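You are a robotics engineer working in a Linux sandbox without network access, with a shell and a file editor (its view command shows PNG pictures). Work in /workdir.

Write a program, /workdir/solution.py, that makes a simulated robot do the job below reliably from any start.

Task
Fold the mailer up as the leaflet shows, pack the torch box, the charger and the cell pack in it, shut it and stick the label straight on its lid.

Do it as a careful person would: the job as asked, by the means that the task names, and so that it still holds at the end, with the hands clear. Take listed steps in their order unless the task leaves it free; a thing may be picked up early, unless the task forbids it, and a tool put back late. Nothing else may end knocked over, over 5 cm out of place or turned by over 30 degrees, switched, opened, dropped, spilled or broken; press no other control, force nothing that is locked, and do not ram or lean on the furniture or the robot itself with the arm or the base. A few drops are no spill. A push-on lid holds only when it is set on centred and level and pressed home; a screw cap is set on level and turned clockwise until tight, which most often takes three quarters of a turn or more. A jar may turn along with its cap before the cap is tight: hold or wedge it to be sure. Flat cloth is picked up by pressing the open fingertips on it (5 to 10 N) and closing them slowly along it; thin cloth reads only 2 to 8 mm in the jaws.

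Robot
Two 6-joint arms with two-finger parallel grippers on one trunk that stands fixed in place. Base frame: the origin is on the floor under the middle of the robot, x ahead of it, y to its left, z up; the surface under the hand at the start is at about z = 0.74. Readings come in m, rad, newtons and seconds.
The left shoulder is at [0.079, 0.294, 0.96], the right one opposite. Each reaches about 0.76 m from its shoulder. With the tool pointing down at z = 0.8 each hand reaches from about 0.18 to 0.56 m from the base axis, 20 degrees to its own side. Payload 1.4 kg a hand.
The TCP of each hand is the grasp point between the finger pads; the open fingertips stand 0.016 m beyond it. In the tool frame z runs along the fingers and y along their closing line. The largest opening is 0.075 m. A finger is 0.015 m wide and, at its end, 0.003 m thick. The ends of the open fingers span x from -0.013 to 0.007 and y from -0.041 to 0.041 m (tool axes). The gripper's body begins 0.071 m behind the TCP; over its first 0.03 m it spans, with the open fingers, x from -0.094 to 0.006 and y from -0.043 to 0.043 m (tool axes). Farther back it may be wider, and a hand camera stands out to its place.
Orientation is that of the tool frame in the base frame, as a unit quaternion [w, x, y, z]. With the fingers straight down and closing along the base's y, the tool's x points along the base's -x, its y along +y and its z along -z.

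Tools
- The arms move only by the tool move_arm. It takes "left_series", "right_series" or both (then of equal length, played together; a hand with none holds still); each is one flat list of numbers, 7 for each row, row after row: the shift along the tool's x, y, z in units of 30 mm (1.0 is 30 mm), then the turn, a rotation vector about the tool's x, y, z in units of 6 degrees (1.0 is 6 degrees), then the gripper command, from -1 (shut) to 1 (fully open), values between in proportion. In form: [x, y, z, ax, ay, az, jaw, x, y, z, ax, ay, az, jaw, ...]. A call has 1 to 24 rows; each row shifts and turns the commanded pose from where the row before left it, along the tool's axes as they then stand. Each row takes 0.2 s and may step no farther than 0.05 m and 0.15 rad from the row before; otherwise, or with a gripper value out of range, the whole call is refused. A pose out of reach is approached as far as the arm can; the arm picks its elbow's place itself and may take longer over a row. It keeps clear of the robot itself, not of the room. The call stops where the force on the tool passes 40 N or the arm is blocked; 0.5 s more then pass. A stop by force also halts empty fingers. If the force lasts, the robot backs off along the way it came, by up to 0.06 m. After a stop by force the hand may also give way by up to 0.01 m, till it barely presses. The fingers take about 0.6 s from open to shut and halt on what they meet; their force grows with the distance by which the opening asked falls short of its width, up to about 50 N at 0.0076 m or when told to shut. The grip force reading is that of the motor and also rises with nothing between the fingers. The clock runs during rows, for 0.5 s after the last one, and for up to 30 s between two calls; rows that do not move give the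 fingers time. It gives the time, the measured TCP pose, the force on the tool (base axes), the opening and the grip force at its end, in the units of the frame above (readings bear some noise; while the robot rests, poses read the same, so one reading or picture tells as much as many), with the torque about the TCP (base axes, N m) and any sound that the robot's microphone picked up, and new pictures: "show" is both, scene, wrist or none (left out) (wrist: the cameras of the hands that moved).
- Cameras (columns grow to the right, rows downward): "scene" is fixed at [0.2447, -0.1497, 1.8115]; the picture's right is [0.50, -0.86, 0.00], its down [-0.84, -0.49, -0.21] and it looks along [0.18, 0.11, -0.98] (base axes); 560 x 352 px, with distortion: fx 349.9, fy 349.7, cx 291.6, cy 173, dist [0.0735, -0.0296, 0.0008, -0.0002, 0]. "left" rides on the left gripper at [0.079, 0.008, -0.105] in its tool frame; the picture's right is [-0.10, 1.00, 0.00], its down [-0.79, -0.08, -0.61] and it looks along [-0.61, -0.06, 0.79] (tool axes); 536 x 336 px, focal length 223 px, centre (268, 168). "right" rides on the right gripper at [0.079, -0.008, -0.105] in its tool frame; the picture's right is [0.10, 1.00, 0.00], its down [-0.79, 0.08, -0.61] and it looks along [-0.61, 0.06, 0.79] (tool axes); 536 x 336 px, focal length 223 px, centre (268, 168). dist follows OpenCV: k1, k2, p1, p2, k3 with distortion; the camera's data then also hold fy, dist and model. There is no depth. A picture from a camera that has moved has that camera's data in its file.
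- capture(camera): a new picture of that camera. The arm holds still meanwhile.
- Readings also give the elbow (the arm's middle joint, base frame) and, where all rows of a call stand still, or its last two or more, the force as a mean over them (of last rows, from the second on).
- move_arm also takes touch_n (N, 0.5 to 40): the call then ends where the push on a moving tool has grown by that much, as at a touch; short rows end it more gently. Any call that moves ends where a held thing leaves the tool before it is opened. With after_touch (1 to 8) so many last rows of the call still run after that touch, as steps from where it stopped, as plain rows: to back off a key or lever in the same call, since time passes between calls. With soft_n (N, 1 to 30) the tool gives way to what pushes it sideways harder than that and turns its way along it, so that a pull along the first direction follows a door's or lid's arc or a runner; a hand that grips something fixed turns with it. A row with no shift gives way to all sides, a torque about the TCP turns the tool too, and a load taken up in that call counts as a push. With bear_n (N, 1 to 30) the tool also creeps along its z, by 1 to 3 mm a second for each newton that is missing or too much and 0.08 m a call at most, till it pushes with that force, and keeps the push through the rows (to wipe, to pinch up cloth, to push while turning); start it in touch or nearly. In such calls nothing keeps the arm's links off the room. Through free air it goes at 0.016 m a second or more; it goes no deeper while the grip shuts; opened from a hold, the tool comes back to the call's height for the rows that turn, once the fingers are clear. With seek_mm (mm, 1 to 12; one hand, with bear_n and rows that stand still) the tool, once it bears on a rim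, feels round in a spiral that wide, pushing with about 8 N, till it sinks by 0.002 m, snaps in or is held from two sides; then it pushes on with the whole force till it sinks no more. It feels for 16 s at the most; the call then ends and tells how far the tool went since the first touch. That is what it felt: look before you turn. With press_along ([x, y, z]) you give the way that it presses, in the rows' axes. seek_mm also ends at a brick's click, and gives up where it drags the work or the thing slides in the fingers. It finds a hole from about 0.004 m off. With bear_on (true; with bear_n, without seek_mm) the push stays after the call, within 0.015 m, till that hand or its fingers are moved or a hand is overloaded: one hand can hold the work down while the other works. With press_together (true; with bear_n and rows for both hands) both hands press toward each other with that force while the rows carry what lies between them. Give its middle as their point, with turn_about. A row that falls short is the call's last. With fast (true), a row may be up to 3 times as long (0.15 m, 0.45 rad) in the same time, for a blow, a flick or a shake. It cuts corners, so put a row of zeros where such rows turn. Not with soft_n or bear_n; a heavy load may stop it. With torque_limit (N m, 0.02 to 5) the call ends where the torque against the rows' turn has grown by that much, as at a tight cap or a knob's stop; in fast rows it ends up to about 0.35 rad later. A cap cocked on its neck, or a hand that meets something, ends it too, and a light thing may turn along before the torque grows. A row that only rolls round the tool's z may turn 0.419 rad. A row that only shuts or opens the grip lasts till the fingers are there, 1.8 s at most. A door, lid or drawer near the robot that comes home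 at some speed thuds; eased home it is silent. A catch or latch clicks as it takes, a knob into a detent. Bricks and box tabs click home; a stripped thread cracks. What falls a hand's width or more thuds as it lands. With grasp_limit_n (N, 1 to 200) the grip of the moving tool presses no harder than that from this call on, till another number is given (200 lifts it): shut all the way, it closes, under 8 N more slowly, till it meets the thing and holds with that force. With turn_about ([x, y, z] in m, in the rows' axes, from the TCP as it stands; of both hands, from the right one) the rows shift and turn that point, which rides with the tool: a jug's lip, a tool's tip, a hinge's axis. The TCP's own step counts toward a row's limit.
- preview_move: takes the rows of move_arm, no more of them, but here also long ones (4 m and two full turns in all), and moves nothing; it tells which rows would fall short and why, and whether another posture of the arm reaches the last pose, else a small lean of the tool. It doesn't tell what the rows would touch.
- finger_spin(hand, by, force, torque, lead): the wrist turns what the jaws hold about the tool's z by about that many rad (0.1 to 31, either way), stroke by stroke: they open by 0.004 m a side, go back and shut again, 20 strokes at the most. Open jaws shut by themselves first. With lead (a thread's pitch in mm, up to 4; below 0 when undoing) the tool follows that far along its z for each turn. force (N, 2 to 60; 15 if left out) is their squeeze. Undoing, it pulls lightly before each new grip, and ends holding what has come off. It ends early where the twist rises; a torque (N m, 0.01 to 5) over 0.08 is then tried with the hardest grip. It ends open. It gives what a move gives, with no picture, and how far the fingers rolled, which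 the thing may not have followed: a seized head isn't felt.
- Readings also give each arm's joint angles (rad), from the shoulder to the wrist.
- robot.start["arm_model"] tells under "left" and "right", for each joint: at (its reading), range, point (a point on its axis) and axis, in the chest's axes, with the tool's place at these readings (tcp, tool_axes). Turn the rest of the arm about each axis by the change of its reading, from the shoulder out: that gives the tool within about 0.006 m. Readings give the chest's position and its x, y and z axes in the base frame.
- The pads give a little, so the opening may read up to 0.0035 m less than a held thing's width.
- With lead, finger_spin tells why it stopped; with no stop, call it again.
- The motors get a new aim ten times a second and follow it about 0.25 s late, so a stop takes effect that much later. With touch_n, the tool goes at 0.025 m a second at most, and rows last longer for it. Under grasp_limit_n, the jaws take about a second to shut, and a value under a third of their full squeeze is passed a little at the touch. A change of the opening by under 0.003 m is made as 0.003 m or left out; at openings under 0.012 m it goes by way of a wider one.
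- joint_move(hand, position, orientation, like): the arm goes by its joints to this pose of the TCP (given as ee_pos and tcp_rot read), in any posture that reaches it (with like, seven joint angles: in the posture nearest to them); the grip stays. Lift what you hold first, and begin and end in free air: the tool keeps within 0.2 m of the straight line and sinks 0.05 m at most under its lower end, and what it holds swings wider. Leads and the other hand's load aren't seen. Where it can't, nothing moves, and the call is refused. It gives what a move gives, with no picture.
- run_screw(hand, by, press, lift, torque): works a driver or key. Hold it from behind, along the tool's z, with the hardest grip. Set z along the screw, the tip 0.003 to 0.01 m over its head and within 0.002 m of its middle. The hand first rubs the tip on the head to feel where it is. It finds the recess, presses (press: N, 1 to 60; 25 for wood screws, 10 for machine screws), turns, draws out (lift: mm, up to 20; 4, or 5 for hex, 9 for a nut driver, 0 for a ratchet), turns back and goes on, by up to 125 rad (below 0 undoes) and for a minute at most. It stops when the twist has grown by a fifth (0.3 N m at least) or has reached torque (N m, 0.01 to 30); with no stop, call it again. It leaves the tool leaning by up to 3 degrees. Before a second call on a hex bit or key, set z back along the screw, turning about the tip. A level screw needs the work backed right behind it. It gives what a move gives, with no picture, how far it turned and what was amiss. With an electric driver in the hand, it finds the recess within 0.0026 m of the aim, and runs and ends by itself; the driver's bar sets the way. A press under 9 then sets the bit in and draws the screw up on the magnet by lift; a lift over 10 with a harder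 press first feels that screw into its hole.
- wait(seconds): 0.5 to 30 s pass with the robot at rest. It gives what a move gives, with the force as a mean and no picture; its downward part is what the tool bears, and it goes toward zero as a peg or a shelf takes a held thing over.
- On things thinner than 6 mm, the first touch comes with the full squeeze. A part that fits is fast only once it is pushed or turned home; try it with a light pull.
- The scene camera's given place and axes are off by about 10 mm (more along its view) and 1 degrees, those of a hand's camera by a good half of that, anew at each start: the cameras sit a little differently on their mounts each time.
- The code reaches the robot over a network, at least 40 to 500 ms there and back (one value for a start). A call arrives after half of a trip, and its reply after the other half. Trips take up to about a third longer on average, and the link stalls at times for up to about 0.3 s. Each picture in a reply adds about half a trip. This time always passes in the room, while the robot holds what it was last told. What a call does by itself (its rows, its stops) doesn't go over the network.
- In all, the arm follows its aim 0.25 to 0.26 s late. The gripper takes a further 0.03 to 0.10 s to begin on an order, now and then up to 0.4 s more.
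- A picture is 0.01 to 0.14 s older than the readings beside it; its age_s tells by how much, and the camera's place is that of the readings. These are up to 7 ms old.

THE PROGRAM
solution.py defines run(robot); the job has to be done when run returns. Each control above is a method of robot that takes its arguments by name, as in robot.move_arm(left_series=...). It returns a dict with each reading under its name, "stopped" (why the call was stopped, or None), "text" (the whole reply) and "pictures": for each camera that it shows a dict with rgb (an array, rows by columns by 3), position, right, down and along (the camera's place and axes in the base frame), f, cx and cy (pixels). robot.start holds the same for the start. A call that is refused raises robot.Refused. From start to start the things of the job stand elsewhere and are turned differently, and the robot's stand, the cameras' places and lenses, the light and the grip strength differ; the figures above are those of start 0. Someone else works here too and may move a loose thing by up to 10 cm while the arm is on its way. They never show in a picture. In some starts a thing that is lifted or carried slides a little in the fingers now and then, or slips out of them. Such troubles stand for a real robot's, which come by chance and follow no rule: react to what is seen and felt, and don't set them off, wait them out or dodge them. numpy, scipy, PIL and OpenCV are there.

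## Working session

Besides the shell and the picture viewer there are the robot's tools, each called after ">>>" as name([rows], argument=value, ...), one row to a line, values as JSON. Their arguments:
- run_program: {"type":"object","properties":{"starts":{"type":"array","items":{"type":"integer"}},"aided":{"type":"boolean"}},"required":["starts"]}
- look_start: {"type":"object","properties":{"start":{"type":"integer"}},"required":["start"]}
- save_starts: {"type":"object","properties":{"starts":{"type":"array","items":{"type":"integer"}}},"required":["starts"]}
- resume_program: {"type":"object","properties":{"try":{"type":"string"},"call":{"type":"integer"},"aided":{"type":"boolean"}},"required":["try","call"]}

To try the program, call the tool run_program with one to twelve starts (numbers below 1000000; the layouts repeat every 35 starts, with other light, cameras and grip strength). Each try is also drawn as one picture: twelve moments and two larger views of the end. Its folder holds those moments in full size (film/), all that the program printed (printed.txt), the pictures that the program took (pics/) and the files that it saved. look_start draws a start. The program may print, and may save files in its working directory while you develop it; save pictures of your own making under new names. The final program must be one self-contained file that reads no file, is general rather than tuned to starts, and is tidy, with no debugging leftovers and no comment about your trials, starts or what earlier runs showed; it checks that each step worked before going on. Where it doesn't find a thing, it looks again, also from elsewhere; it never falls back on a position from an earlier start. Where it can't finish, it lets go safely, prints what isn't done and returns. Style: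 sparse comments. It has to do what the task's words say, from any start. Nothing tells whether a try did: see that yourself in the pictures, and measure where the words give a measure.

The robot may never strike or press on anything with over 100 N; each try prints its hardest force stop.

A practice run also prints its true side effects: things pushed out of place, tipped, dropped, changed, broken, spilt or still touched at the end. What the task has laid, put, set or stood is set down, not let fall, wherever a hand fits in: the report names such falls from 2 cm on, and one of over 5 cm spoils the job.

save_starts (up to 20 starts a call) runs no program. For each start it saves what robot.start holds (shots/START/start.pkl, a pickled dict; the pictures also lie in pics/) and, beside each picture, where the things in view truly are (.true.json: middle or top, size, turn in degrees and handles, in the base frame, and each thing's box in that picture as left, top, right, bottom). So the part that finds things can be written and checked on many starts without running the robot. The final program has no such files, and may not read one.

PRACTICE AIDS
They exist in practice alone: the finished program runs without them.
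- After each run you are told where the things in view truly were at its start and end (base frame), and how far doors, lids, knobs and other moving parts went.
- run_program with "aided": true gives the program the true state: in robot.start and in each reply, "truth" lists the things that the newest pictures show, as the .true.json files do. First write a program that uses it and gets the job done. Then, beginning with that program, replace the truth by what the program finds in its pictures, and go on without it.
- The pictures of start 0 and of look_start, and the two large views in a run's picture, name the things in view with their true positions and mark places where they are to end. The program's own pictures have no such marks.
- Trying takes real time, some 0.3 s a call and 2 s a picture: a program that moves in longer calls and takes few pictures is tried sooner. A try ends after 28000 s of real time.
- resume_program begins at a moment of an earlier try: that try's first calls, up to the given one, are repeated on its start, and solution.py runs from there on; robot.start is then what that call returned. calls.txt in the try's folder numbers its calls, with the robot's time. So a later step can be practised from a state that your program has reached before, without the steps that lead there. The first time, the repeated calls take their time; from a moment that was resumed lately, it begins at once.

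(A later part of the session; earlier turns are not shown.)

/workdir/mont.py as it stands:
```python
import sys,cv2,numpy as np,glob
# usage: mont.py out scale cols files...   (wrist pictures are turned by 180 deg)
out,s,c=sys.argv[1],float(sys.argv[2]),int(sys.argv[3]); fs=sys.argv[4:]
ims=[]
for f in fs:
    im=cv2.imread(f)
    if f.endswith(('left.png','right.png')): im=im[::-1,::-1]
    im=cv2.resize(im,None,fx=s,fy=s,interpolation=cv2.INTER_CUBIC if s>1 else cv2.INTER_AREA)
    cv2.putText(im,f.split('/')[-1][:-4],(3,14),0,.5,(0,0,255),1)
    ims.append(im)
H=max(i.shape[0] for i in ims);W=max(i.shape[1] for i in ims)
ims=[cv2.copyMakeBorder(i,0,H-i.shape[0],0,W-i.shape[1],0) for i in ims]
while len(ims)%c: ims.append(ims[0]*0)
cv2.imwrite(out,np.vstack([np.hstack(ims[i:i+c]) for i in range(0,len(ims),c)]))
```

```bash
cd /workdir; cat job.py
```

```text
JOBS = []; SKIP = False
PALM = vec(0.003, 0, -0.071)
FLIP_U, FLIP_Y = np.diag([-1., 1, 1]), np.diag([1., -1, 1])


class Job(Room):
    def __init__(self, robot):
        super().__init__(robot)
        self.g = self
        JOBS.append(self)

    def look(self, show='both'):
        g = self.g
        t = truth(g.last)
        if 'mailer' not in t: t = truth(g.robot.capture(camera='scene'))
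        if 'mailer' in t: self.M = frame([*t['mailer']['centre'][:2], .74], rot(EZ * rad(t['mailer']['yaw'])))
        self.angle.update({v: t['mailer ' + k]['now'] for k, v in SHORT.items() if 'mailer ' + k in t})
        for k in ('torch box', 'charger', 'cell pack', 'label'):
            if k in t and k != getattr(self, 'held', None):
                P = frame([*t[k]['centre'][:2], .74], rot(EZ * rad(t[k]['yaw'])))
                self.things['feeder' if k == 'label' else k] = P @ frame(EY * 0.0235 * (k == 'label'))

    def at(self, hand, u, v, z, turn, finger=0, push=(0, 0, 0)):
        """Command for a fingertip at (u, v, z) mm that pushes with `push`; given for the left hand, mirrored for the right."""
        p, R, tip, push = vec(u, v, z) / 1000, ori(*turn), TIP + EY * finger / 1000, vec(*push)
        if hand == 'right':
            p, R, tip, push = FLIP_U @ p, FLIP_U @ R @ FLIP_Y, FLIP_Y @ tip, FLIP_U @ push
        return forcing(hand, self.M @ frame(p - R @ tip, R), self.M[:3, :3] @ push, tip)

    def settle(self, hand, T, tries=2, within=0.002):
        """Corrects the command until the measured pose is T."""
        g = self.g
        for _ in range(tries):
            D = inv(g.pose(hand)) @ T
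            if norm(D[:3, 3]) > within or norm(rotvec(D[:3, :3])) > 0.02:
                self.go(hand, g.cmd[hand] @ D, step=0.01)

    def track(self, hand, T, jaw=None, limit=0.06, **options):
        """Moves toward T and carries over the lead that the command has over the loaded arm."""
        g = self.g
        lead = inv(g.pose(hand)) @ g.cmd[hand]
        lead = blend(np.eye(4), lead, min(1, limit / max(norm(lead[:3, 3]), 1e-6)))
        return self.go(hand, (T @ lead, g.jaw[hand] if jaw is None else jaw), **{'step': 0.01, **options})

    def adopt(self, hand, T):
        """The held mailer is where the hand has got to, instead of T."""
        D = self.g.pose(hand) @ inv(T)
        p, turn = apply(D, T[:3, 3]), rotvec(D[:3, :3])[2]
        self.M = frame((p - T[:3, 3]) * [1, 1, 0]) @ about(T[:3, 3], EZ * turn) @ self.M

    def tip(self, hand, finger=0):
        p = apply(inv(self.M) @ self.g.pose(hand), TIP + EY * finger / 1000 * SIDE[hand]) * 1000
        return p * [SIDE[hand], 1, 1]

    def go(self, hand, way, **options):
        return self.g.move(**{hand: way}, **options)

    def land(self, hand, u, v, turn, finger=0):
        self.go(hand, self.at(hand, u, v, 18, turn, finger), step=0.02)
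        self.go(hand, self.at(hand, u, v, -8, turn, finger), step=0.005, rest=1)
        return self.tip(hand, finger)[2]

    def pin(self, hand, u, v, turn, force=20):
        self.land(hand, u, v, turn)
        self.go(hand, forcing(hand, self.g.pose(hand), -EZ * force, TIP), step=0.012)
        log(self.g, hand, self.M, 'pin')

    def unpin(self, hand, rise=0.04):
        T = self.g.pose(hand)
        self.go(hand, [frame(EZ * 0.003) @ T, frame(EZ * rise) @ T], step=0.02)

    def lift_ear(self, hand, name, v):
        turn, f = (90, 15, -12), 35
        at = lambda u, z: self.at(hand, u, v, z, turn, f)
        for _ in range(4):
            z = self.land(hand, -165, v, turn, f)
            self.go(hand, [at(-165, z - 3), at(-121, z - 3)], step=0.008)
            self.go(hand, [at(-117, z + 20), at(-105, z + 45)], step=0.03)
            self.go(hand, at(-175, z + 45), step=0.02, show='wrist'); log(self.g, hand, self.M, 'ear')
            if ang(self.g, name) > 14:
                return True

    def raise_back(self):
        g, L, R = self.g, 'left', 'right'
        self.look()
        g.travel(left=self.at(L, -165, 85, 50, (90, 15, -12), 35), right=self.at(R, -25, 25, 50, (90, 22, -15)), jaw=dict(left=0.07, right=0))
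        self.pin(R, -25, 25, (90, 22, -15))
        self.lift_ear(L, 'eLB', 85)
        turn, f, v = (90, -8, -42), 20, 92
        self.go(L, (self.at(L, -190, v, 40, turn, f), 0.04))
        z = self.land(L, -172, v, turn, f)
        self.go(L, [self.at(L, u, v, z + 1, turn, f) for u in (-165, -116)], step=0.008)
        G = self.at(L, -104, v, z + 12, turn)
        self.go(L, (G, 0), step=0.004, rest=3, grasp_limit_n=30); log(g, L, self.M, 'grip %.4f' % g.width(L))
        swing = lambda a: self.M @ fold({'B': a})['B'] @ inv(self.M) @ G
        self.go(L, [swing(a) for a in (15, 30, 45, 60, 45, 25)], step=0.008, turn=0.08)
        self.go(L, [(swing(25), 0.02), swing(25), swing(25) @ frame(-EZ * 0.07)], step=0.015, show='both'); log(g, L, self.M, 'off')

    def fold_back(self):
        g, L, R = self.g, 'left', 'right'
        self.unpin(R)
        self.look()
        low = (0, -7, 42)
        g.travel(left=self.at(L, -190, 170, 70, (90, 20, -55)), right=self.at(R, -50, -42, 50, low), jaw=0)
        self.pin(R, -50, -42, low)
        r, turn = 135, (90, 20, -55)
        self.go(L, [self.at(L, u, 61.5 + r, z, turn) for u, z in ((-175, 20), (-160, 3), (-80, 3))], step=0.01); log(g, L, self.M, 'in')

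        def arc(a):
            k = np.interp(a, [25, 60], [0, 1])
            return self.at(L, -80 + 22 * min(1, a / 60), 61.5 + r * np.cos(rad(a)), r * np.sin(rad(a)) + 3, (90, 20 * max(0, 1 - a / 60), -55 - 15 * k))
        self.go(L, [arc(a) for a in (10, 20, 30, 45, 60, 75, 90, 105, 122)], step=0.02, show='scene'); log(g, L, self.M, 122)
        g.move(left=[arc(130), arc(135), arc(146)], right=[frame(EZ * 0.004) @ g.pose(R), self.at(R, -70, -42, 20, low), self.at(R, -200, -42, 40, low)], step=0.03, show='scene'); log(g, L, self.M, 146)
        self.look()
        press = lambda z, force=0, u=-45: self.at(R, u, 24, z, (90, 5, -25), 0, (0, -0.2 * force, -force))
        self.go(R, [self.at(R, -200, 0, 110, (50, 0, 0)), press(110, 0, -150), press(90), press(50)], step=0.035, show='both'); log(g, R, self.M, 'above')
        for force in (5, 12, 20, 28):
            self.go(R, press(30, force), step=0.012, show='wrist'); log(g, R, self.M, force)
        self.go(R, [press(50), press(110), press(150, 0, -220)], step=0.03)
        self.go(L, [arc(a) for a in (135, 115, 90, 70)] + [self.at(L, -190, 110, 130, (90, 15, -55))], step=0.02, show='both'); log(g, L, self.M, 'back')

    def fold_front(self, home):
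        g, L, R = self.g, 'left', 'right'
        self.look()
        B = self.angle['B']

        def lid(a, n=5, u=-20):
            return self.at(R, u, 61.5 + 150 * np.cos(rad(a)) - n * np.sin(rad(a)), 150 * np.sin(rad(a)) + n * np.cos(rad(a)), (90, 50, 0))

        def hold(tilt, bend, r=34):
            p = apply(about(vec(0, 0.0615, 0), -EX * rad(tilt)) @ fold({'F': bend})['F'], [0, -0.0615 - r / 1000, 0.0015]) * 1000
            return self.at(L, -50, p[1], p[2], (0, 10, 90 - tilt - bend))
        g.travel(left=self.at(L, -200, -60, 220, (0, 10, 25)), right=lid(B, 90, -60), jaw=dict(left=0.075, right=0))
        self.go(R, lid(B, 15))
        self.go(R, [lid(a) for a in (B - 15, B - 30, 22)], step=0.012)
        self.go(R, [frame(EZ * 0.19) @ lid(22), self.at(R, -230, 120, 260, (90, 30, 0))], step=0.04, show='both'); log(g, R, self.M, 'over')
        t = B - 8
        self.go(L, [hold(t, 0, 100), hold(t, 0)], step=0.025, show='both'); log(g, L, self.M, 'around')
        self.go(L, (hold(t, 0), 0), rest=4, grasp_limit_n=30); log(g, L, self.M, 'grip %.4f' % g.width(L))
        way, start = [], self.M
        for s in (0.2, 0.4, 0.6, 0.8, 1):
            self.M = blend(start, home, s)
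            way.append(hold(t * (1 - s), s * t))
        self.go(L, way + [hold(0, 85), frame(-EZ * 0.014) @ hold(0, 85)], step=0.02, show='both'); log(g, L, self.M, 'down')
        self.adopt(L, hold(0, 85))
        self.press_front()

    def press_front(self):
        g, L, R = self.g, 'left', 'right'
        pin = (90, 18, -25)
        g.travel(right=self.at(R, -40, 15, 70, pin))
        self.pin(R, -40, 15, pin)

        def arc(a, r=47, force=4.5):
            s, c = np.sin(rad(a)), np.cos(rad(a))
            return self.at(L, -45, -61.5 - r * c, r * s + 2, (0, 10, 10), -15, (0, force * s, force * c))
        self.go(L, [(arc(88, 36, 3), 0.03)] + [arc(a) for a in (90, 105, 120, 135, 148)], step=0.015, rest=1); log(g, L, self.M, 'over')
        self.go(L, [arc(120, 50, 0), (arc(85, 55, 0), 0.05), arc(80, 100, 0)], step=0.02, show='both'); log(g, L, self.M, 'back')
        self.unpin(R, 0.08)

    def hold(self, hand):
        """Takes the front wall by its faces, to keep the mailer still."""
        g = self.g
        at = lambda v, z: self.at(hand, -38, v, z, (0, 28, 0))
        g.travel(jaw=0.075, **{hand: at(-72, 90)})
        self.go(hand, at(-68, 28), step=0.02)
        self.go(hand, (at(-61.5, 28), 0), step=0.003, rest=8, grasp_limit_n=30); log(g, hand, self.M, 'hold %.4f' % g.width(hand))
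        T = at(-61.5, self.tip(hand)[2] + 1)
        self.go(hand, T)
        self.settle(hand, T); log(g, hand, self.M, 'held')
        self.angle['F'], self.grip = 90, (hand, inv(self.M) @ g.pose(hand))

    def let_go(self, hand, jaw=0.04):
        T = self.g.cmd[hand]
        self.go(hand, [(T, jaw), T, T, frame(EZ * 0.07) @ T], step=0.025)

    def ear_way(self, hand, wall, psi, rho=38):
        s = 1 if wall == 'B' else -1
        p = apply(fold(self.angle)[wall], vec(-95 - rho * np.cos(rad(psi)), s * (61.5 + (20 if s > 0 else 30)), 1.5 + rho * np.sin(rad(psi))) / 1000) * 1000
        if s > 0:
            turn = [np.interp(psi, [20, 90, 130], c) for c in ((70, 45, 20), (15, 40, 42), (-48, -15, 15))]
        else:
            turn = (0, 32, np.interp(psi, [0, 90], [10, 0]))
        return self.at(hand, *p, turn)

    def fold_ears(self, hand):
        g, n = self.g, hand[0].upper()
        way = lambda *a: self.ear_way(hand, *a)
        g.travel(jaw=0, **{hand: frame(EZ * 0.06) @ way('F', -30)})
        self.go(hand, [way('F', a) for a in (-30, 0, 30, 60, 90, 115, 140, 165, 190)], step=0.012, show='wrist'); log(g, hand, self.M, 'F')
        self.go(hand, [way('F', 150), frame(EZ * 0.05) @ way('F', 130)], step=0.015, show='wrist'); log(g, hand, self.M, 'F off')
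        self.angle[f'e{n}F'] = 90
        self.go(hand, [self.at(hand, -180, 0, 90, (40, 25, -25)), way('B', -10, 100), way('B', -30)], step=0.03)
        self.go(hand, [way('B', a) for a in (0, 20, 40, 60, 80, 100, 120, 135, 150, 165, 185)], step=0.012, show='wrist'); log(g, hand, self.M, 'B')
        self.go(hand, [way('B', 160), way('B', 130), way('B', 130) @ frame(-EZ * 0.08)], step=0.015, show='both'); log(g, hand, self.M, 'B off')
        self.angle[f'e{n}B'] = 90

    def nudge_back(self, hand):
        """Pushes the back wall upright again, from behind the lid."""
        arc = lambda a, u=-65: self.at(hand, u, 61.5 + 110 * np.cos(rad(a)), 110 * np.sin(rad(a)) + 3, (90, 20, -55))
        a = self.angle['B'] - 15
        self.go(hand, [self.at(hand, -200, 60, 110, (70, 25, -40)), arc(a, -175), arc(a)], step=0.03)
        self.go(hand, [arc(a + 25), arc(95)], step=0.015); log(self.g, hand, self.M, 'nudge')
        self.go(hand, [arc(62), arc(62, -185), self.at(hand, -200, 60, 110, (70, 25, -40))], step=0.03, show='both'); log(self.g, hand, self.M, 'nudged')
        self.angle['B'] = 74

    def follow(self):
        hand, T = self.grip
        self.adopt(hand, self.M @ T)

    def roll_side(self, hand):
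        g, n = self.g, hand[0].upper()
        low, v = (90, 25, -22), -8
        g.travel(jaw=0, **{hand: self.at(hand, -250, v, 60, low)})
        z = self.land(hand, -248, v, low)
        self.go(hand, [self.at(hand, -248, v, z - 3, low), self.at(hand, -213, v, z - 3, low)], step=0.008)
        self.go(hand, [self.at(hand, u, v, z + h, low) for u, h in ((-207, 15), (-185, 35), (-160, 52), (-135, 58))], step=0.025, show='wrist'); log(g, hand, self.M, 'lift')

        def up(a, r=70, force=3):
            s, c = np.sin(rad(a)), np.cos(rad(a))
            return self.at(hand, -101 - r * c, v, r * s + 2, (90, 25, np.interp(a, [10, 90], [-40, -62])), 0, (force * s, 0, force * c))
        self.go(hand, [self.at(hand, -210, v, 80, low), self.at(hand, -265, v, 50, low)], step=0.03, show='wrist'); log(g, hand, self.M, 'out')
        self.follow()
        self.go(hand, [up(2, 160, 0), up(3, 73, 0)], step=0.02, show='wrist'); log(g, hand, self.M, 'in')
        self.go(hand, [up(a) for a in (15, 30, 45)], step=0.015, show='wrist'); log(g, hand, self.M, 'up')
        self.follow()
        self.go(hand, [up(65, 74), up(90, 74)], step=0.015, show='both'); log(g, hand, self.M, 'up')

        def roll(lean, jaw, z, force=4, u=-100):
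            return self.at(hand, u, v, z, (90, 25 + 7 * (1 - lean / 65), -lean), jaw / 2, (force, 0, -3 * (lean < 60))), jaw / 1000
        self.go(hand, [up(45, 105, 0), roll(62, 70, 36, 0, -190)], step=0.03, rest=1, show='wrist'); log(g, hand, self.M, 'back')
        self.follow()
        for A in ([(62, 70, 36, 0, -135), (62, 70, 38)], [(45, 62, 40)], [(25, 55, 40)], [(10, 48, 35), (0, 36, 28, 2)]):
            self.go(hand, [roll(*a) for a in A], step=0.012, show='both'); log(g, hand, self.M, A[-1][0])
        for _ in range(12):
            if self.tip(hand)[2] < 38:
                break
            g.last = g.robot.wait(seconds=8); log(g, hand, self.M, 'wait')
        self.follow()
        T = self.at(hand, -95, v, 22, (90, 32, 0))
        for _ in range(6):
            self.go(hand, (T, 0), step=0.005, rest=6, grasp_limit_n=15, show='wrist'); log(g, hand, self.M, 'pinch %.4f' % g.width(hand))
            if g.width(hand) < 0.0105 and not g.last['stopped']:
                break

    def lock(self, hand):
        """Pinches the rolled wall and presses its tabs home with the palm."""
        g = self.g
        at = lambda v, z, lean, force=0: forcing(hand, self.at(hand, -95, v, z, (90, lean, 0)), -EZ * force, PALM)
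        clicks = g.clicks
        self.go(hand, (at(30, 22, 50), 0), step=0.006, rest=4, grasp_limit_n=10, show='wrist'); log(g, hand, self.M, 'lean %.4f' % g.width(hand))
        for _ in range(4):
            if g.width(hand) < 0.0105:
                break
            self.go(hand, (at(30, 22, 50), 0), rest=6, grasp_limit_n=25, show='wrist'); log(g, hand, self.M, 'pinch %.4f' % g.width(hand))
        for force in (8, 18, 26, 30, 33, 36):
            self.go(hand, (at(30, 14, 50, force), 0), step=0.01, rest=5, grasp_limit_n=10, show='wrist'); log(g, hand, self.M, 'palm %d' % force)
            if g.clicks > clicks + 1 or g.last['stopped']:
                break
        T = at(30, 20, 50)
        self.go(hand, [T, (T, 0.04), T, frame(EZ * 0.07) @ T], step=0.02, show='both'); log(g, hand, self.M, 'off')
        return g.clicks > clicks

    def hold_side(self, hand, z=25):
        """Takes a locked side wall by its faces."""
        g = self.g
        at = lambda z: self.at(hand, -95, -8, z, (90, 32, 0))
        g.travel(jaw=0.04, **{hand: at(95)})
        self.go(hand, at(z), step=0.02)
        self.go(hand, (at(z), 0), rest=6, grasp_limit_n=30); log(g, hand, self.M, 'hold %.4f' % g.width(hand))
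        self.grip = hand, inv(self.M) @ g.pose(hand)

    def carry(self, goal):
        """Slides the held mailer to `goal`."""
        hand, T = self.grip
        self.go(hand, [frame(EZ * 0.002) @ blend(self.M, goal, s) @ T for s in (0.25, 0.5, 0.75, 1)], step=0.02)
        self.settle(hand, goal @ T)
        self.follow()

    def riding(self, hand, panel, G, **angles):
        """The pose G, given for the upright lid, carried along with `panel`."""
        return self.M @ fold({'B': 87, **angles})[panel] @ inv(fold({'B': 90})[panel]) @ inv(self.M) @ G

    def fold_wings(self):
        g, L, R = self.g, 'left', 'right'

        def pose(hand, wing, lid, rise=0):
            name = 'w' + hand[0].upper()
            return self.riding(hand, name, self.at(hand, -124, 61.5, 146, (0, 30, 0)), lid=lid, **{name: wing}) @ frame(-EZ * rise)
        both = lambda *way, jaw=0: {h: [(pose(h, *w), jaw) for w in way] for h in HANDS}
        lid = self.angle['lid']
        g.travel(jaw=0.05, **{h: pose(h, 5, lid, 0.06) for h in HANDS})
        g.move(**both((5, lid), jaw=0.05), step=0.02, show='both'); log(g, 'left', self.M, 'around')
        g.move(**both((5, lid)), rest=6, grasp_limit_n=25); log(g, 'left', self.M, 'grip %.4f %.4f' % (g.width('left'), g.width('right')))
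        g.move(**both(*[(w, 7) for w in (20, 40, 60, 80, 94)]), step=0.012, show='both'); log(g, 'left', self.M, 'in')
        g.move(**both((95, 15), (94, 30), (92, 44), (92, 51)), step=0.012, rest=3, show='both'); log(g, 'left', self.M, 'down')
        g.move(**both((91, 40), (90, 28)), step=0.012, show='both'); log(g, 'left', self.M, 'eased')
        self.angle.update(wL=85, wR=85, lid=24)
        leave = lambda h: [(pose(h, 90, 28), 0.014)] * 3 + [pose(h, 88, 28, 0.04), self.M @ frame(-EX * SIDE[h] * 0.06) @ inv(self.M) @ pose(h, 80, 25, 0.04)]
        g.move(**{h: leave(h) for h in HANDS}, step=0.015, show='both'); log(g, L, self.M, 'off')

    def tuck_grasp(self, tuck, lid, rise=0):
        return self.riding('left', 'tuck', self.at('left', 35, 61.5, 214, (0, 18, 0)), lid=lid, tuck=tuck) @ frame(-EZ * rise)

    def take_tuck(self):
        g, L = self.g, 'left'
        lid = self.angle['lid']
        g.travel(left=self.tuck_grasp(0, lid, 0.07), jaw=0.06)
        self.go(L, self.tuck_grasp(0, lid), step=0.02, show='both'); log(g, L, self.M, 'around')
        self.go(L, (self.tuck_grasp(0, lid), 0), rest=6, grasp_limit_n=25); log(g, L, self.M, 'grip %.4f' % g.width(L))

    def fold_tuck(self):
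        g, L = self.g, 'left'
        self.go(L, [self.tuck_grasp(a, 23) for a in (15, 30, 45, 62, 45, 30)], step=0.012, show='both'); log(g, L, self.M, 'turned')
        self.go(L, [(self.tuck_grasp(30, 23), 0.03)] * 2 + [self.tuck_grasp(30, 23, 0.055)], step=0.02, show='both'); log(g, L, self.M, 'off')

    def shut_lid(self):
        g, L = self.g, 'left'

        def astride(lid, depth, jaw, behind=0, tilt=0, force=0, along=0):
            p = apply(fold({'B': 90, 'lid': lid})['lid'], vec(5, 244 - depth, -behind) / 1000) * 1000
            return self.at(L, *p, (0, 57, lid - tilt), max(jaw, 6) / 2, (0, along * 0.3, -force - along)), jaw / 1000

        def crease(tuck, force, behind, r=40, tilt=22):
            jaw = (r * np.sin(rad(tuck)) + behind + 3) / np.cos(rad(tilt))
            return astride(22, jaw * np.sin(rad(tilt)) - r * np.cos(rad(tuck)), jaw, behind, tilt, along=force)

        def vee(lid, force):
            return astride(lid, 46, 42, 0, 23, force)
        self.look()
        g.travel(left=astride(22, -90, 25, 20, 22)[0], jaw=0.025)
        self.go(L, crease(5, 0, 20), step=0.025, show='both'); log(g, L, self.M, 'above')
        for way in ([(28, 0, 15), (45, 2.5, 13), (60, 4, 12)], [(75, 4.5, 10), (90, 4.5, 8)], [(105, 4.5, 6, 42), (118, 4, 4, 44)]):
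            self.go(L, [crease(*a) for a in way], step=0.006, show='both'); log(g, L, self.M, way[-1][0])
        self.go(L, [vee(22, 2)], step=0.003, rest=2, show='both'); log(g, L, self.M, 'vee %.4f' % g.width(L))
        if ang(g, 'tuck') < 110: return
        self.go(L, [vee(23, 12), vee(27, 15)], step=0.012, show='both'); log(g, L, self.M, 'loaded')
        self.go(L, [vee(33, 14), vee(42, 10)], step=0.012, show='both'); log(g, L, self.M, 'through')
        if ang(g, 'lid') < 30: return
        self.go(L, [vee(54, 4), vee(68, 5)], step=0.01, show='both'); log(g, L, self.M, 'entered')
        self.go(L, [astride(71, 48, w, 0, tilt, 6) for w, tilt in ((49, 38), (53, 50), (60, 60), (72, 66))], step=0.006, show='both'); log(g, L, self.M, 'tilted')
        self.go(L, [astride(90, 48, 72, 0, 85, 6), astride(90, 48, 72, 0, 85, 16)], step=0.008, rest=3, show='both'); log(g, L, self.M, 'pressed')
        self.go(L, [astride(90, 48, 72, 10, 85), astride(90, 48, 72, 70, 85)], step=0.015, show='both'); log(g, L, self.M, 'off')

    def item(self, name):
        t = truth(self.g.last)
        for c in ('scene', 'left', 'right'):
            if name not in t: t = truth(self.g.robot.capture(camera=c))
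        return frame([*t[name]['centre'][:2], .74], rot(EZ * rad(t[name]['yaw'])))

    def grasp_for(self, hand, P, leans, sides=(0,)):
        """The best way to take an item at P across its width: margin, and the tool's frame on the item."""
        options = []
        for back in (90, -90):
            for lean, side in [(a, b) for a in leans for b in sides]:
                R = ori(back, lean, side)
                G = frame(vec(0, 0, 0.005) - R @ TIP + R[:, 0] * [1, 1, 0] * 0.004, R)
                room = min(min(ik(hand, T)[1], 5 * trunk_gap(T)) for T in (P @ G, frame(EZ * 0.08) @ P @ G))
                options.append((min(room, 0.3) - 1e-3 * leans.index(lean) - 0.01 * abs(side), G))
        return max(options, key=lambda o: o[0])

    def pick(self, hand, name, P, G):
        g, size = self.g, SIZE[name]
        self.things.pop(name, None); self.held = name
        g.travel(jaw=size[0] + 0.028, **{hand: frame(EZ * 0.06) @ P @ G})
        self.go(hand, frame(EZ * 0.03) @ P @ G, step=0.02)
        self.settle(hand, frame(EZ * 0.03) @ P @ G, tries=1)
        self.go(hand, frame(-EZ * 0.04) @ g.cmd[hand], step=0.007, rest=1)
        table = apply(g.pose(hand), TIP)[2]
        self.go(hand, frame(EZ * 0.004) @ g.pose(hand), step=0.007)
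        self.go(hand, (g.cmd[hand], 0), rest=6, grasp_limit_n=12)
        print(name, 'table %.4f' % table, 'tip', apply(inv(P) @ g.pose(hand), TIP), 'w %.4f' % g.width(hand))
        held = inv(frame([*P[:2, 3], table], P[:3, :3])) @ g.pose(hand)
        held = about(apply(held, TIP), EY * np.arcsin(held[2, 1]) * np.sign(held[0, 1])) @ held
        self.load[hand] = placed(inv(held), vec(*[[0, y * (size[1] - size[0]) / 2, size[2] / 2, size[0] / 2] for y in (-1, 0, 1)]))
        self.go(hand, frame(EZ * 0.05) @ g.cmd[hand], step=0.02, show='both')
        return held

    def put(self, hand, name, P, held, height, shove=0):
        g = self.g
        T = P @ held
        start = frame(self.M[:3, 0] * shove) @ T
        g.travel(**{hand: frame(EZ * height) @ start})
        self.settle(hand, frame(EZ * height) @ start, tries=1)
        self.go(hand, frame(EZ * (0.012 - height)) @ g.cmd[hand], step=0.015)
        if shove:
            self.go(hand, frame(-self.M[:3, 0] * shove) @ g.cmd[hand], step=0.008)
        self.go(hand, frame(-EZ * 0.018) @ g.cmd[hand], step=0.005, rest=1)
        print('put', apply(inv(P) @ g.pose(hand), TIP), apply(held, TIP), g.force(hand))
        self.go(hand, (frame(EZ * 0.003) @ g.cmd[hand], SIZE[name][0] + 0.008), rest=3)
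        self.load[hand], self.held = np.zeros((0, 4)), None
        self.go(hand, frame(EZ * height) @ g.cmd[hand], step=0.02, show='both')

    def pack(self, hand, name, u, shove=0):
        g = self.g
        P = self.item(name)
        room, G = self.grasp_for(hand, P, (35, 30, 40))
        if room < 0.1:
            room, G = self.grasp_for(hand, P, (10, 0, 20, -10, 30), (0, 6, -6, 12, -12))
            held = self.pick(hand, name, P, G)
            P = frame([0.39, 0.31 if hand == 'left' else -0.2, 0.74], rot(EZ * rad(-90 + 10 * SIDE[hand])))
            P = max((P, P @ frame(0 * EZ, rot(EZ * np.pi))), key=lambda Q: ik(hand, Q @ held)[1])
            self.put(hand, name, P, held, 0.05)
            P = self.item(name)
            room, G = self.grasp_for(hand, P, (35, 30, 40))
        held = self.pick(hand, name, P, G)
        self.look()
        self.put(hand, name, self.M @ frame([u / 1000, 0.002, 0.003], rot(EZ * np.pi * (G[1, 0] > 0))), held, 0.08, shove / 1000)
        g.travel(**{hand: aside(hand)}, show='scene'); self.look()
        print(name, 'at', apply(inv(self.M), self.item(name)[:3, 3]), angles(g.last))

    def label_grip(self, P, v, z, pitch=25, u=0, lean=0, back=0):
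        R = ori(back, lean, (90 - pitch) * (1 if back == 0 else -1))
        return P @ frame(vec(u, v, z) / 1000 - R @ TIP, R)

    def take_label(self):
        g, R = self.g, 'right'
        P = self.things['feeder'] @ frame(-EY * 0.0235)
        at = lambda d, pitch=10: self.label_grip(P, -16 - d * np.cos(rad(pitch)), 76 + d * np.sin(rad(pitch)), pitch, 0, -22)

        def say(tag):
            t = truth(g.last).get('label', {})
            print(tag, apply(inv(P) @ g.pose(R), TIP) * 1000, 'c', apply(inv(P) @ g.cmd[R], TIP) * 1000, 'F', P[:3, :3].T @ g.force(R), '%.4f' % g.width(R), [t.get(k) for k in ('centre', 'yaw', 'tilt', 'foot_top_z')])
            return t
        g.travel(left=aside('left'), right=at(55), jaw=0.03)
        self.settle(R, at(55))
        self.go(R, g.cmd[R] @ inv(at(55)) @ at(25), step=0.01, rest=1, show='wrist'); say('around')
        self.go(R, (g.cmd[R], 0), rest=5, grasp_limit_n=20, show='wrist'); say('grip')
        for d in (28, 31, 35):
            self.go(R, at(d), step=0.004, rest=2, show='wrist'); t = say(d)
        for z in (10, 20, 30, 45, 60):
            self.go(R, frame(EZ * z / 1000) @ at(22), step=0.006, rest=2, show='wrist'); t = say(('up', z))
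```

```bash
cd /workdir; cat m1.py m2.py m3.py; cat dry.py mk.sh res.py pb.py dev.py cam.py; ls runs/095_start9 runs/095_start9/pics old; nproc; free -g
```

```text
def run(robot):
    j=Job(robot)
    j.raise_back(); j.fold_back()

def run(robot):
    j=Job(robot); g=j.g; L,R=HANDS
    j.angle.update(F=88,B=88,Lo=90,Lt=90,Li=90,Ro=90,Rt=90,Ri=90,eLF=90,eLB=90,eRF=90,eRB=90,lid=90,wL=89,wR=89,tuck=89)
    j.M=frame([.425,.019,.74],rot(EZ*rad(-91))); j.things={'feeder':frame([.482,-.361,.74],rot(EZ*rad(-80)))@frame(EY*.0235)}
    j.take_label()

def run(robot):
    j=g=Job(robot); j.look(); L,R=HANDS
    P = j.things['feeder'] @ frame(-EY * 0.0235)
    def pose(d,pitch,u,lean,back): return j.label_grip(P, -16 - d * np.cos(rad(pitch)), 75 + d * np.sin(rad(pitch)), pitch,u,lean,back)
    u=-34
    m,lean,back=max((min(reach(R,pose(d,p,u,l,b)) for d,p in ((55,18),(22,18),(35,45),(22,70),(60,88)))-abs(l)*3e-4,l,b) for b in (0,180) for l in (-25,-12,0,12,25))
    print(m,lean,back)
    at=lambda d,p:pose(d,p,u,lean,back)
    def say(tag):
        t = truth(g.last).get('label', {})
        print(tag, np.round(apply(inv(P) @ g.pose(R), TIP) * 1000), 'c', np.round(apply(inv(P) @ g.cmd[R], TIP) * 1000), 'F', np.round(P[:3, :3].T @ g.force(R)), '%.4f' % g.width(R), [t.get(k) for k in ('centre', 'yaw', 'tilt', 'foot_top_z')])
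        return t.get('foot_top_z',[0,0])[1]>.856
    g.travel(left=aside(L), right=at(55,18), jaw=0.036)
    j.settle(R, at(55,18))
    j.go(R, g.cmd[R] @ inv(at(55,18)) @ at(23,18), step=0.01, rest=1, show='wrist'); say('around')
    j.go(R, (g.cmd[R], 0), rest=5, grasp_limit_n=40, show='wrist'); say('grip')
    print(truth(g.last).get('label feeder'))
    pull=lambda p,F:forcing(R,at(24,p),-at(24,p)[:3,2]*F,TIP)
    def tries(todo):
        for p,F in todo:
            j.go(R,pull(p,F),step=.008,rest=3,show='wrist')
            if say((p,F)): return True
    if not tries([(45,3),(45,7),(70,4),(88,4),(88,8),(88,12),(88,1)]):
        return
    j.go(R,frame(EZ*.05)@g.pose(R),step=.008,show='both'); say('end')
# dry run of solution.py on a perfect robot: prints reach / clearance warnings.  usage: dry.py [x y yaw]
import sys,pickle,json,copy,importlib
from lib import *
import solution,clr
import os
CARD=os.environ.get('CARD'); ANG=eval(os.environ.get('ANG','{}'))
class Fake:
    Refused=RuntimeError
    def __init__(s,x,y,yaw):
        s.T={'left':frame([.33,.3,.95],DOWN),'right':frame([.33,-.3,.95],DOWN)}; s.j={h:.075 for h in HANDS}; s.n=0
        s.truth=[dict(name='mailer',centre=[x,y,.741],yaw=yaw,tilt=0)]; s.truth+=[dict(name='mailer '+k,now=ANG.get(solution.SHORT[k],{'back wall':74,'front wall':74}.get(k,0))) for k in solution.SHORT]; s.truth+=[dict(name=n,centre=c,yaw=w) for n,c,w in (('torch box',[.312,.351,.753],141),('charger',[.607,.314,.751],164),('cell pack',[.316,-.254,.752],-82),('label',eval(os.environ.get('LAB','[.482,-.361,.815]')),float(os.environ.get('LYAW',-80))))]; s.start=s.rep()
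    def rep(s):
        r=dict(stopped=None,text='',pictures={},truth=s.truth,time=0)
        for h in HANDS:
            x,y,z,w=Rot.from_matrix(s.T[h][:3,:3]).as_quat()
            r.update({h+'_ee_pos':s.T[h][:3,3].copy(),h+'_tcp_rot':[w,x,y,z],h+'_width':s.j[h],h+'_ft_force':[0,0,0],h+'_finger_force':0,h+'_torque':[0,0,0]})
        return r
    def move_arm(s,left_series=None,right_series=None,**k):
        s.n+=1; S={h:np.reshape(v,(-1,7)) for h,v in (('left',left_series),('right',right_series)) if v is not None}
        w=dict(gap=9,left=9,right=9,trunk=9,table=9); qq={}; hit={}
        for i in range(len(next(iter(S.values())))):
            for h,v in S.items():
                assert norm(v[i,:3])*.03<=.05 and rad(norm(v[i,3:6])*6)<=.15,'long row'
                s.T[h]=s.T[h]@frame(v[i,:3]*.03,rot(rad(v[i,3:6]*6))); s.j[h]=(v[i,6]+1)*.0375
                q,m=ik(h,s.T[h])
                if m<w[h]: w[h]=m; qq[h]=q
                b=body(h,s.T[h],s.j[h])[[i for i in range(45) if i>25 or i%13>3]]; zt=min(apply(s.T[h],[.003,0,.016])[2]-.74,0); w['table']=min(w['table'],(b[:,2]-b[:,3]).min()-.74-zt)
                w['trunk']=min(w['trunk'],trunk_gap(s.T[h]))
            if solution.JOBS and solution.JOBS[-1].M is not None and CARD:
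                J=solution.JOBS[-1]
                for h in S:
                    for kk,vv in clr.clear(h,s.T[h],s.j[h],J.M,J.angle,skip=('tip','table')).items():
                        if vv<4: hit[(h[0]+kk[0],kk[1])]=min(vv,hit.get((h[0]+kk[0],kk[1]),9))
            w['gap']=min(w['gap'],gap(*[body(h,s.T[h],s.j[h]) for h in HANDS]))
        bad={k:round(float(v),3) for k,v in w.items() if v<dict(gap=.012,trunk=.005,table=.002).get(k,.08)}
        if hit: bad['card']=clr.worst(hit,4)
        if bad:
            import traceback
            st=[f'{f.name}:{f.lineno}' for f in traceback.extract_stack() if f.filename.endswith('solution.py') and f.name not in ('play','move','play2','go','run')]
            print('!! call',s.n,st,bad,{h:np.round(q,2).tolist() for h,q in qq.items() if h in bad},file=sys.stderr)
        return s.rep()
    def wait(s,**k): return s.rep()
    def capture(s,**k): return s.rep()
a=[float(v) for v in sys.argv[1:]] or [.40,0,-90]
import io,contextlib
f=Fake(*a)
if solution.RESUME: f.T={h:np.array(solution.RESUME[0][h]) for h in HANDS}; f.j=dict(solution.RESUME[1]); f.start=f.rep()
with contextlib.redirect_stdout(io.StringIO()): solution.run(f)
print('calls',f.n)
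#!/bin/bash
cat "$@" > solution.py && python -c "import ast;ast.parse(open('solution.py').read())" && echo built
# res.py TRY CALL -> resume.py (commanded poses at that call; put it last in mk.sh)
import sys,pickle
t,c=sys.argv[1],int(sys.argv[2])
tm=float(open(f'runs/{t}/calls.txt').read().split('\n')[c-1].split()[1])
C=pickle.load(open(f'runs/{t}/cmds.pkl','rb')); e=[x for x in C if x[0]<tm+.3][-1]
print(tm,e[0]); open('resume.py','w').write('\nRESUME=%r\n'%((e[1],{k:float(v) for k,v in e[2].items()}),))
# probing helper: from pb import *
import os
os.system('cat lib.py card.py world.py xl.py job.py > v/mod.py')
exec(open('v/mod.py').read())
class F0:
    start=dict(stopped=None,text='',time=0,**{h+k:v for h in ('left','right') for k,v in (('_ee_pos',[.3,.3*SIDE[h],.95]),('_tcp_rot',[0,0,1,0]),('_width',.075),('_ft_force',[0,0,0]))})
j=Job(F0); L,R=HANDS
BOX=dict(F=88,B=88,Lo=90,Lt=90,Li=90,Ro=90,Rt=90,Ri=90,eLF=90,eLB=90,eRF=90,eRB=90)
def place(x,y,yaw=-90): j.M=frame([x,y,.74],rot(EZ*rad(yaw)))
NAMES=list(PANELS)
def info(h,T,jaw=0,skip=(),**ang):
    q,m=ik(h,T); b=body(h,T,jaw); keep=[i for i in range(len(b)-4) if i>25 or i%13>3]
    c=card_gap(b[keep],j.M,{**j.angle,**ang})
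    for k in skip: c[:20-2,NAMES.index(k)]=9
    i,k=np.unravel_index(c.argmin(),c.shape)
    return 'm%.2f(q%d) tr%.0f tb%.0f %s:%d %.0f'%(m,np.argmin(np.minimum(q-Q_LO,Q_HI-q)),trunk_gap(T)*1000,((b[keep,2]-b[keep,3]).min()-.74)*1000,NAMES[k],keep[i],c.min()*1000)
def two(A,B,ja=0,jb=0): return 'gap %.0f'%(gap(body(L,A,ja),body(R,B,jb))*1000)
import json,pickle,glob,sys
from lib import *
np.set_printoptions(precision=4,suppress=True,linewidth=170)
def load(f):
    p=json.load(open(f[:-4]+'.json')); p['rgb']=cv2.imread(f)[:,:,::-1].copy()
    for k in ('position','right','down','along'): p[k]=np.array(p[k])
    return p
def camT(p):
    U,_,V=np.linalg.svd(np.c_[p['right'],p['down'],p['along']]); return frame(p['position'],U@V)
def proj(p,T,X):
    c=apply(inv(T),X); x=c[...,:2]/c[...,2:]
    if 'dist' in p:
        k1,k2,p1,p2,k3=p['dist']; r=(x**2).sum(-1,keepdims=True); a,b=x[...,:1],x[...,1:]
        x=x*(1+k1*r+k2*r*r)+np.concatenate([2*p1*a*b+p2*(r+2*a*a),p1*(r+2*b*b)+2*p2*a*b],-1)
    return x*[p['f'],p.get('fy',p['f'])]+[p['cx'],p['cy']]
def rectify(p,T,M,u0=-250,u1=250,v0=-140,v1=320,s=2,z=.003):
    U,V=np.meshgrid(np.arange(u0,u1,1/s),np.arange(v1,v0,-1/s))
    X=apply(M,np.stack([U/1000,V/1000,U*0+z],-1)); uv=proj(p,T,X).astype(np.float32)
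    return cv2.remap(p['rgb'],uv[...,0],uv[...,1],cv2.INTER_CUBIC)
import numpy as np,cv2,pickle
def ray(p,uv):
    uv=np.atleast_2d(np.array(uv,float))
    K=np.array([[p['f'],0,p['cx']],[0,p.get('fy',p['f']),p['cy']],[0,0,1]])
    n=cv2.undistortPoints(uv[:,None],K,np.array(p.get('dist',[0]*5),float))[:,0]
    return n[:,:1]*np.array(p['right'])+n[:,1:]*np.array(p['down'])+np.array(p['along'])
def onz(p,uv,z):
    r=ray(p,uv); o=np.array(p['position']); return o+r*((z-o[2])/r[:,2:])
old:
card.py
e1.py
e10.py
e11.py
e12.py
e13.py
e14.py
e2.py
e3.py
e4.py
e5.py
e6.py
e7.py
e8.py
e9.py
fitc.py
fitk.py
job.py
job_089.py
kin0.py
lib.py

runs/095_start9:
calls.txt
cmds.pkl
film
film.png
pics
printed.txt
solution.py

runs/095_start9/pics:
000_left.json
000_left.png
000_right.json
000_right.png
000_scene.json
000_scene.png
005_right.json
005_right.png
006_right.json
006_right.png
008_right.json
008_right.png
009_right.json
009_right.png
010_right.json
010_right.png
012_right.json
012_right.png
013_right.json
013_right.png
014_right.json
014_right.png
014_scene.json
014_scene.png
2
               total        used        free      shared  buff/cache   available
Mem:               3           0           3           0           0           3
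Swap:              0           0           0
```

```bash
cd /workdir; cat runs/095_start9/printed.txt; p=runs/095_start9/pics; python mont.py v/m.png 1 3 $p/005_right.png $p/006_right.png $p/009_right.png $p/010_right.png $p/012_right.png $p/013_right.png $p/014_right.png $p/014_scene.png; ls runs/095_start9/film
```

```text
0.06890581025500693 12 180
around [-33. -39.  84.] c [-34. -38.  82.] F [ 1. -1.  1.] 0.0360 [[0.483, -0.166, 0.815], -111.0, 0, [0.814, 0.816]]
grip [-34. -38.  83.] c [-34. -38.  82.] F [0. 0. 0.] 0.0003 [[0.483, -0.166, 0.82], -111.0, 0, [0.814, 0.825]]
{'name': 'label feeder', 'centre': [0.516, -0.179, 0.777], 'size': [0.12, 0.118, 0.075], 'yaw': -111.0, 'tilt': 0, 'foot_top_z': [0.74, 0.815]}
(45, 3) [-35. -34.  91.] c [-34. -34.  95.] F [ 0.  0. -1.] 0.0003 [[0.483, -0.167, 0.826], -111.0, 0, [0.814, 0.837]]
(45, 7) [-36. -35.  92.] c [-34. -36. 100.] F [-1.  2. -3.] 0.0007 [[0.483, -0.168, 0.826], -111.0, 0, [0.814, 0.838]]
(70, 4) [-34. -25. 101.] c [-34. -23. 107.] F [ 0. -1. -0.] 0.0003 [[0.483, -0.17, 0.83], -111.0, 0, [0.814, 0.846]]
(88, 4) [-31. -17. 111.] c [-33. -13. 110.] F [ 1. -2. -0.] 0.0003 [[0.483, -0.172, 0.835], -111.0, 13, [0.814, 0.856]]
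(88, 8) [-30. -16. 116.] c [-31.  -9. 122.] F [ 1. -1. -1.] 0.0003 [[0.483, -0.173, 0.838], -111.0, 24, [0.814, 0.861]]
end [-28. -16. 162.] c [-30. -16. 166.] F [ 4. -4. -2.] 0.0003 [[0.477, -0.17, 0.861], -108.0, 65, [0.815, 0.907]]
00_0s.png
01_0s.png
02_5s.png
03_5s.png
04_13s.png
05_13s.png
06_18s.png
07_18s.png
08_24s.png
09_24s.png
10_24s.png
11_24s.png
```

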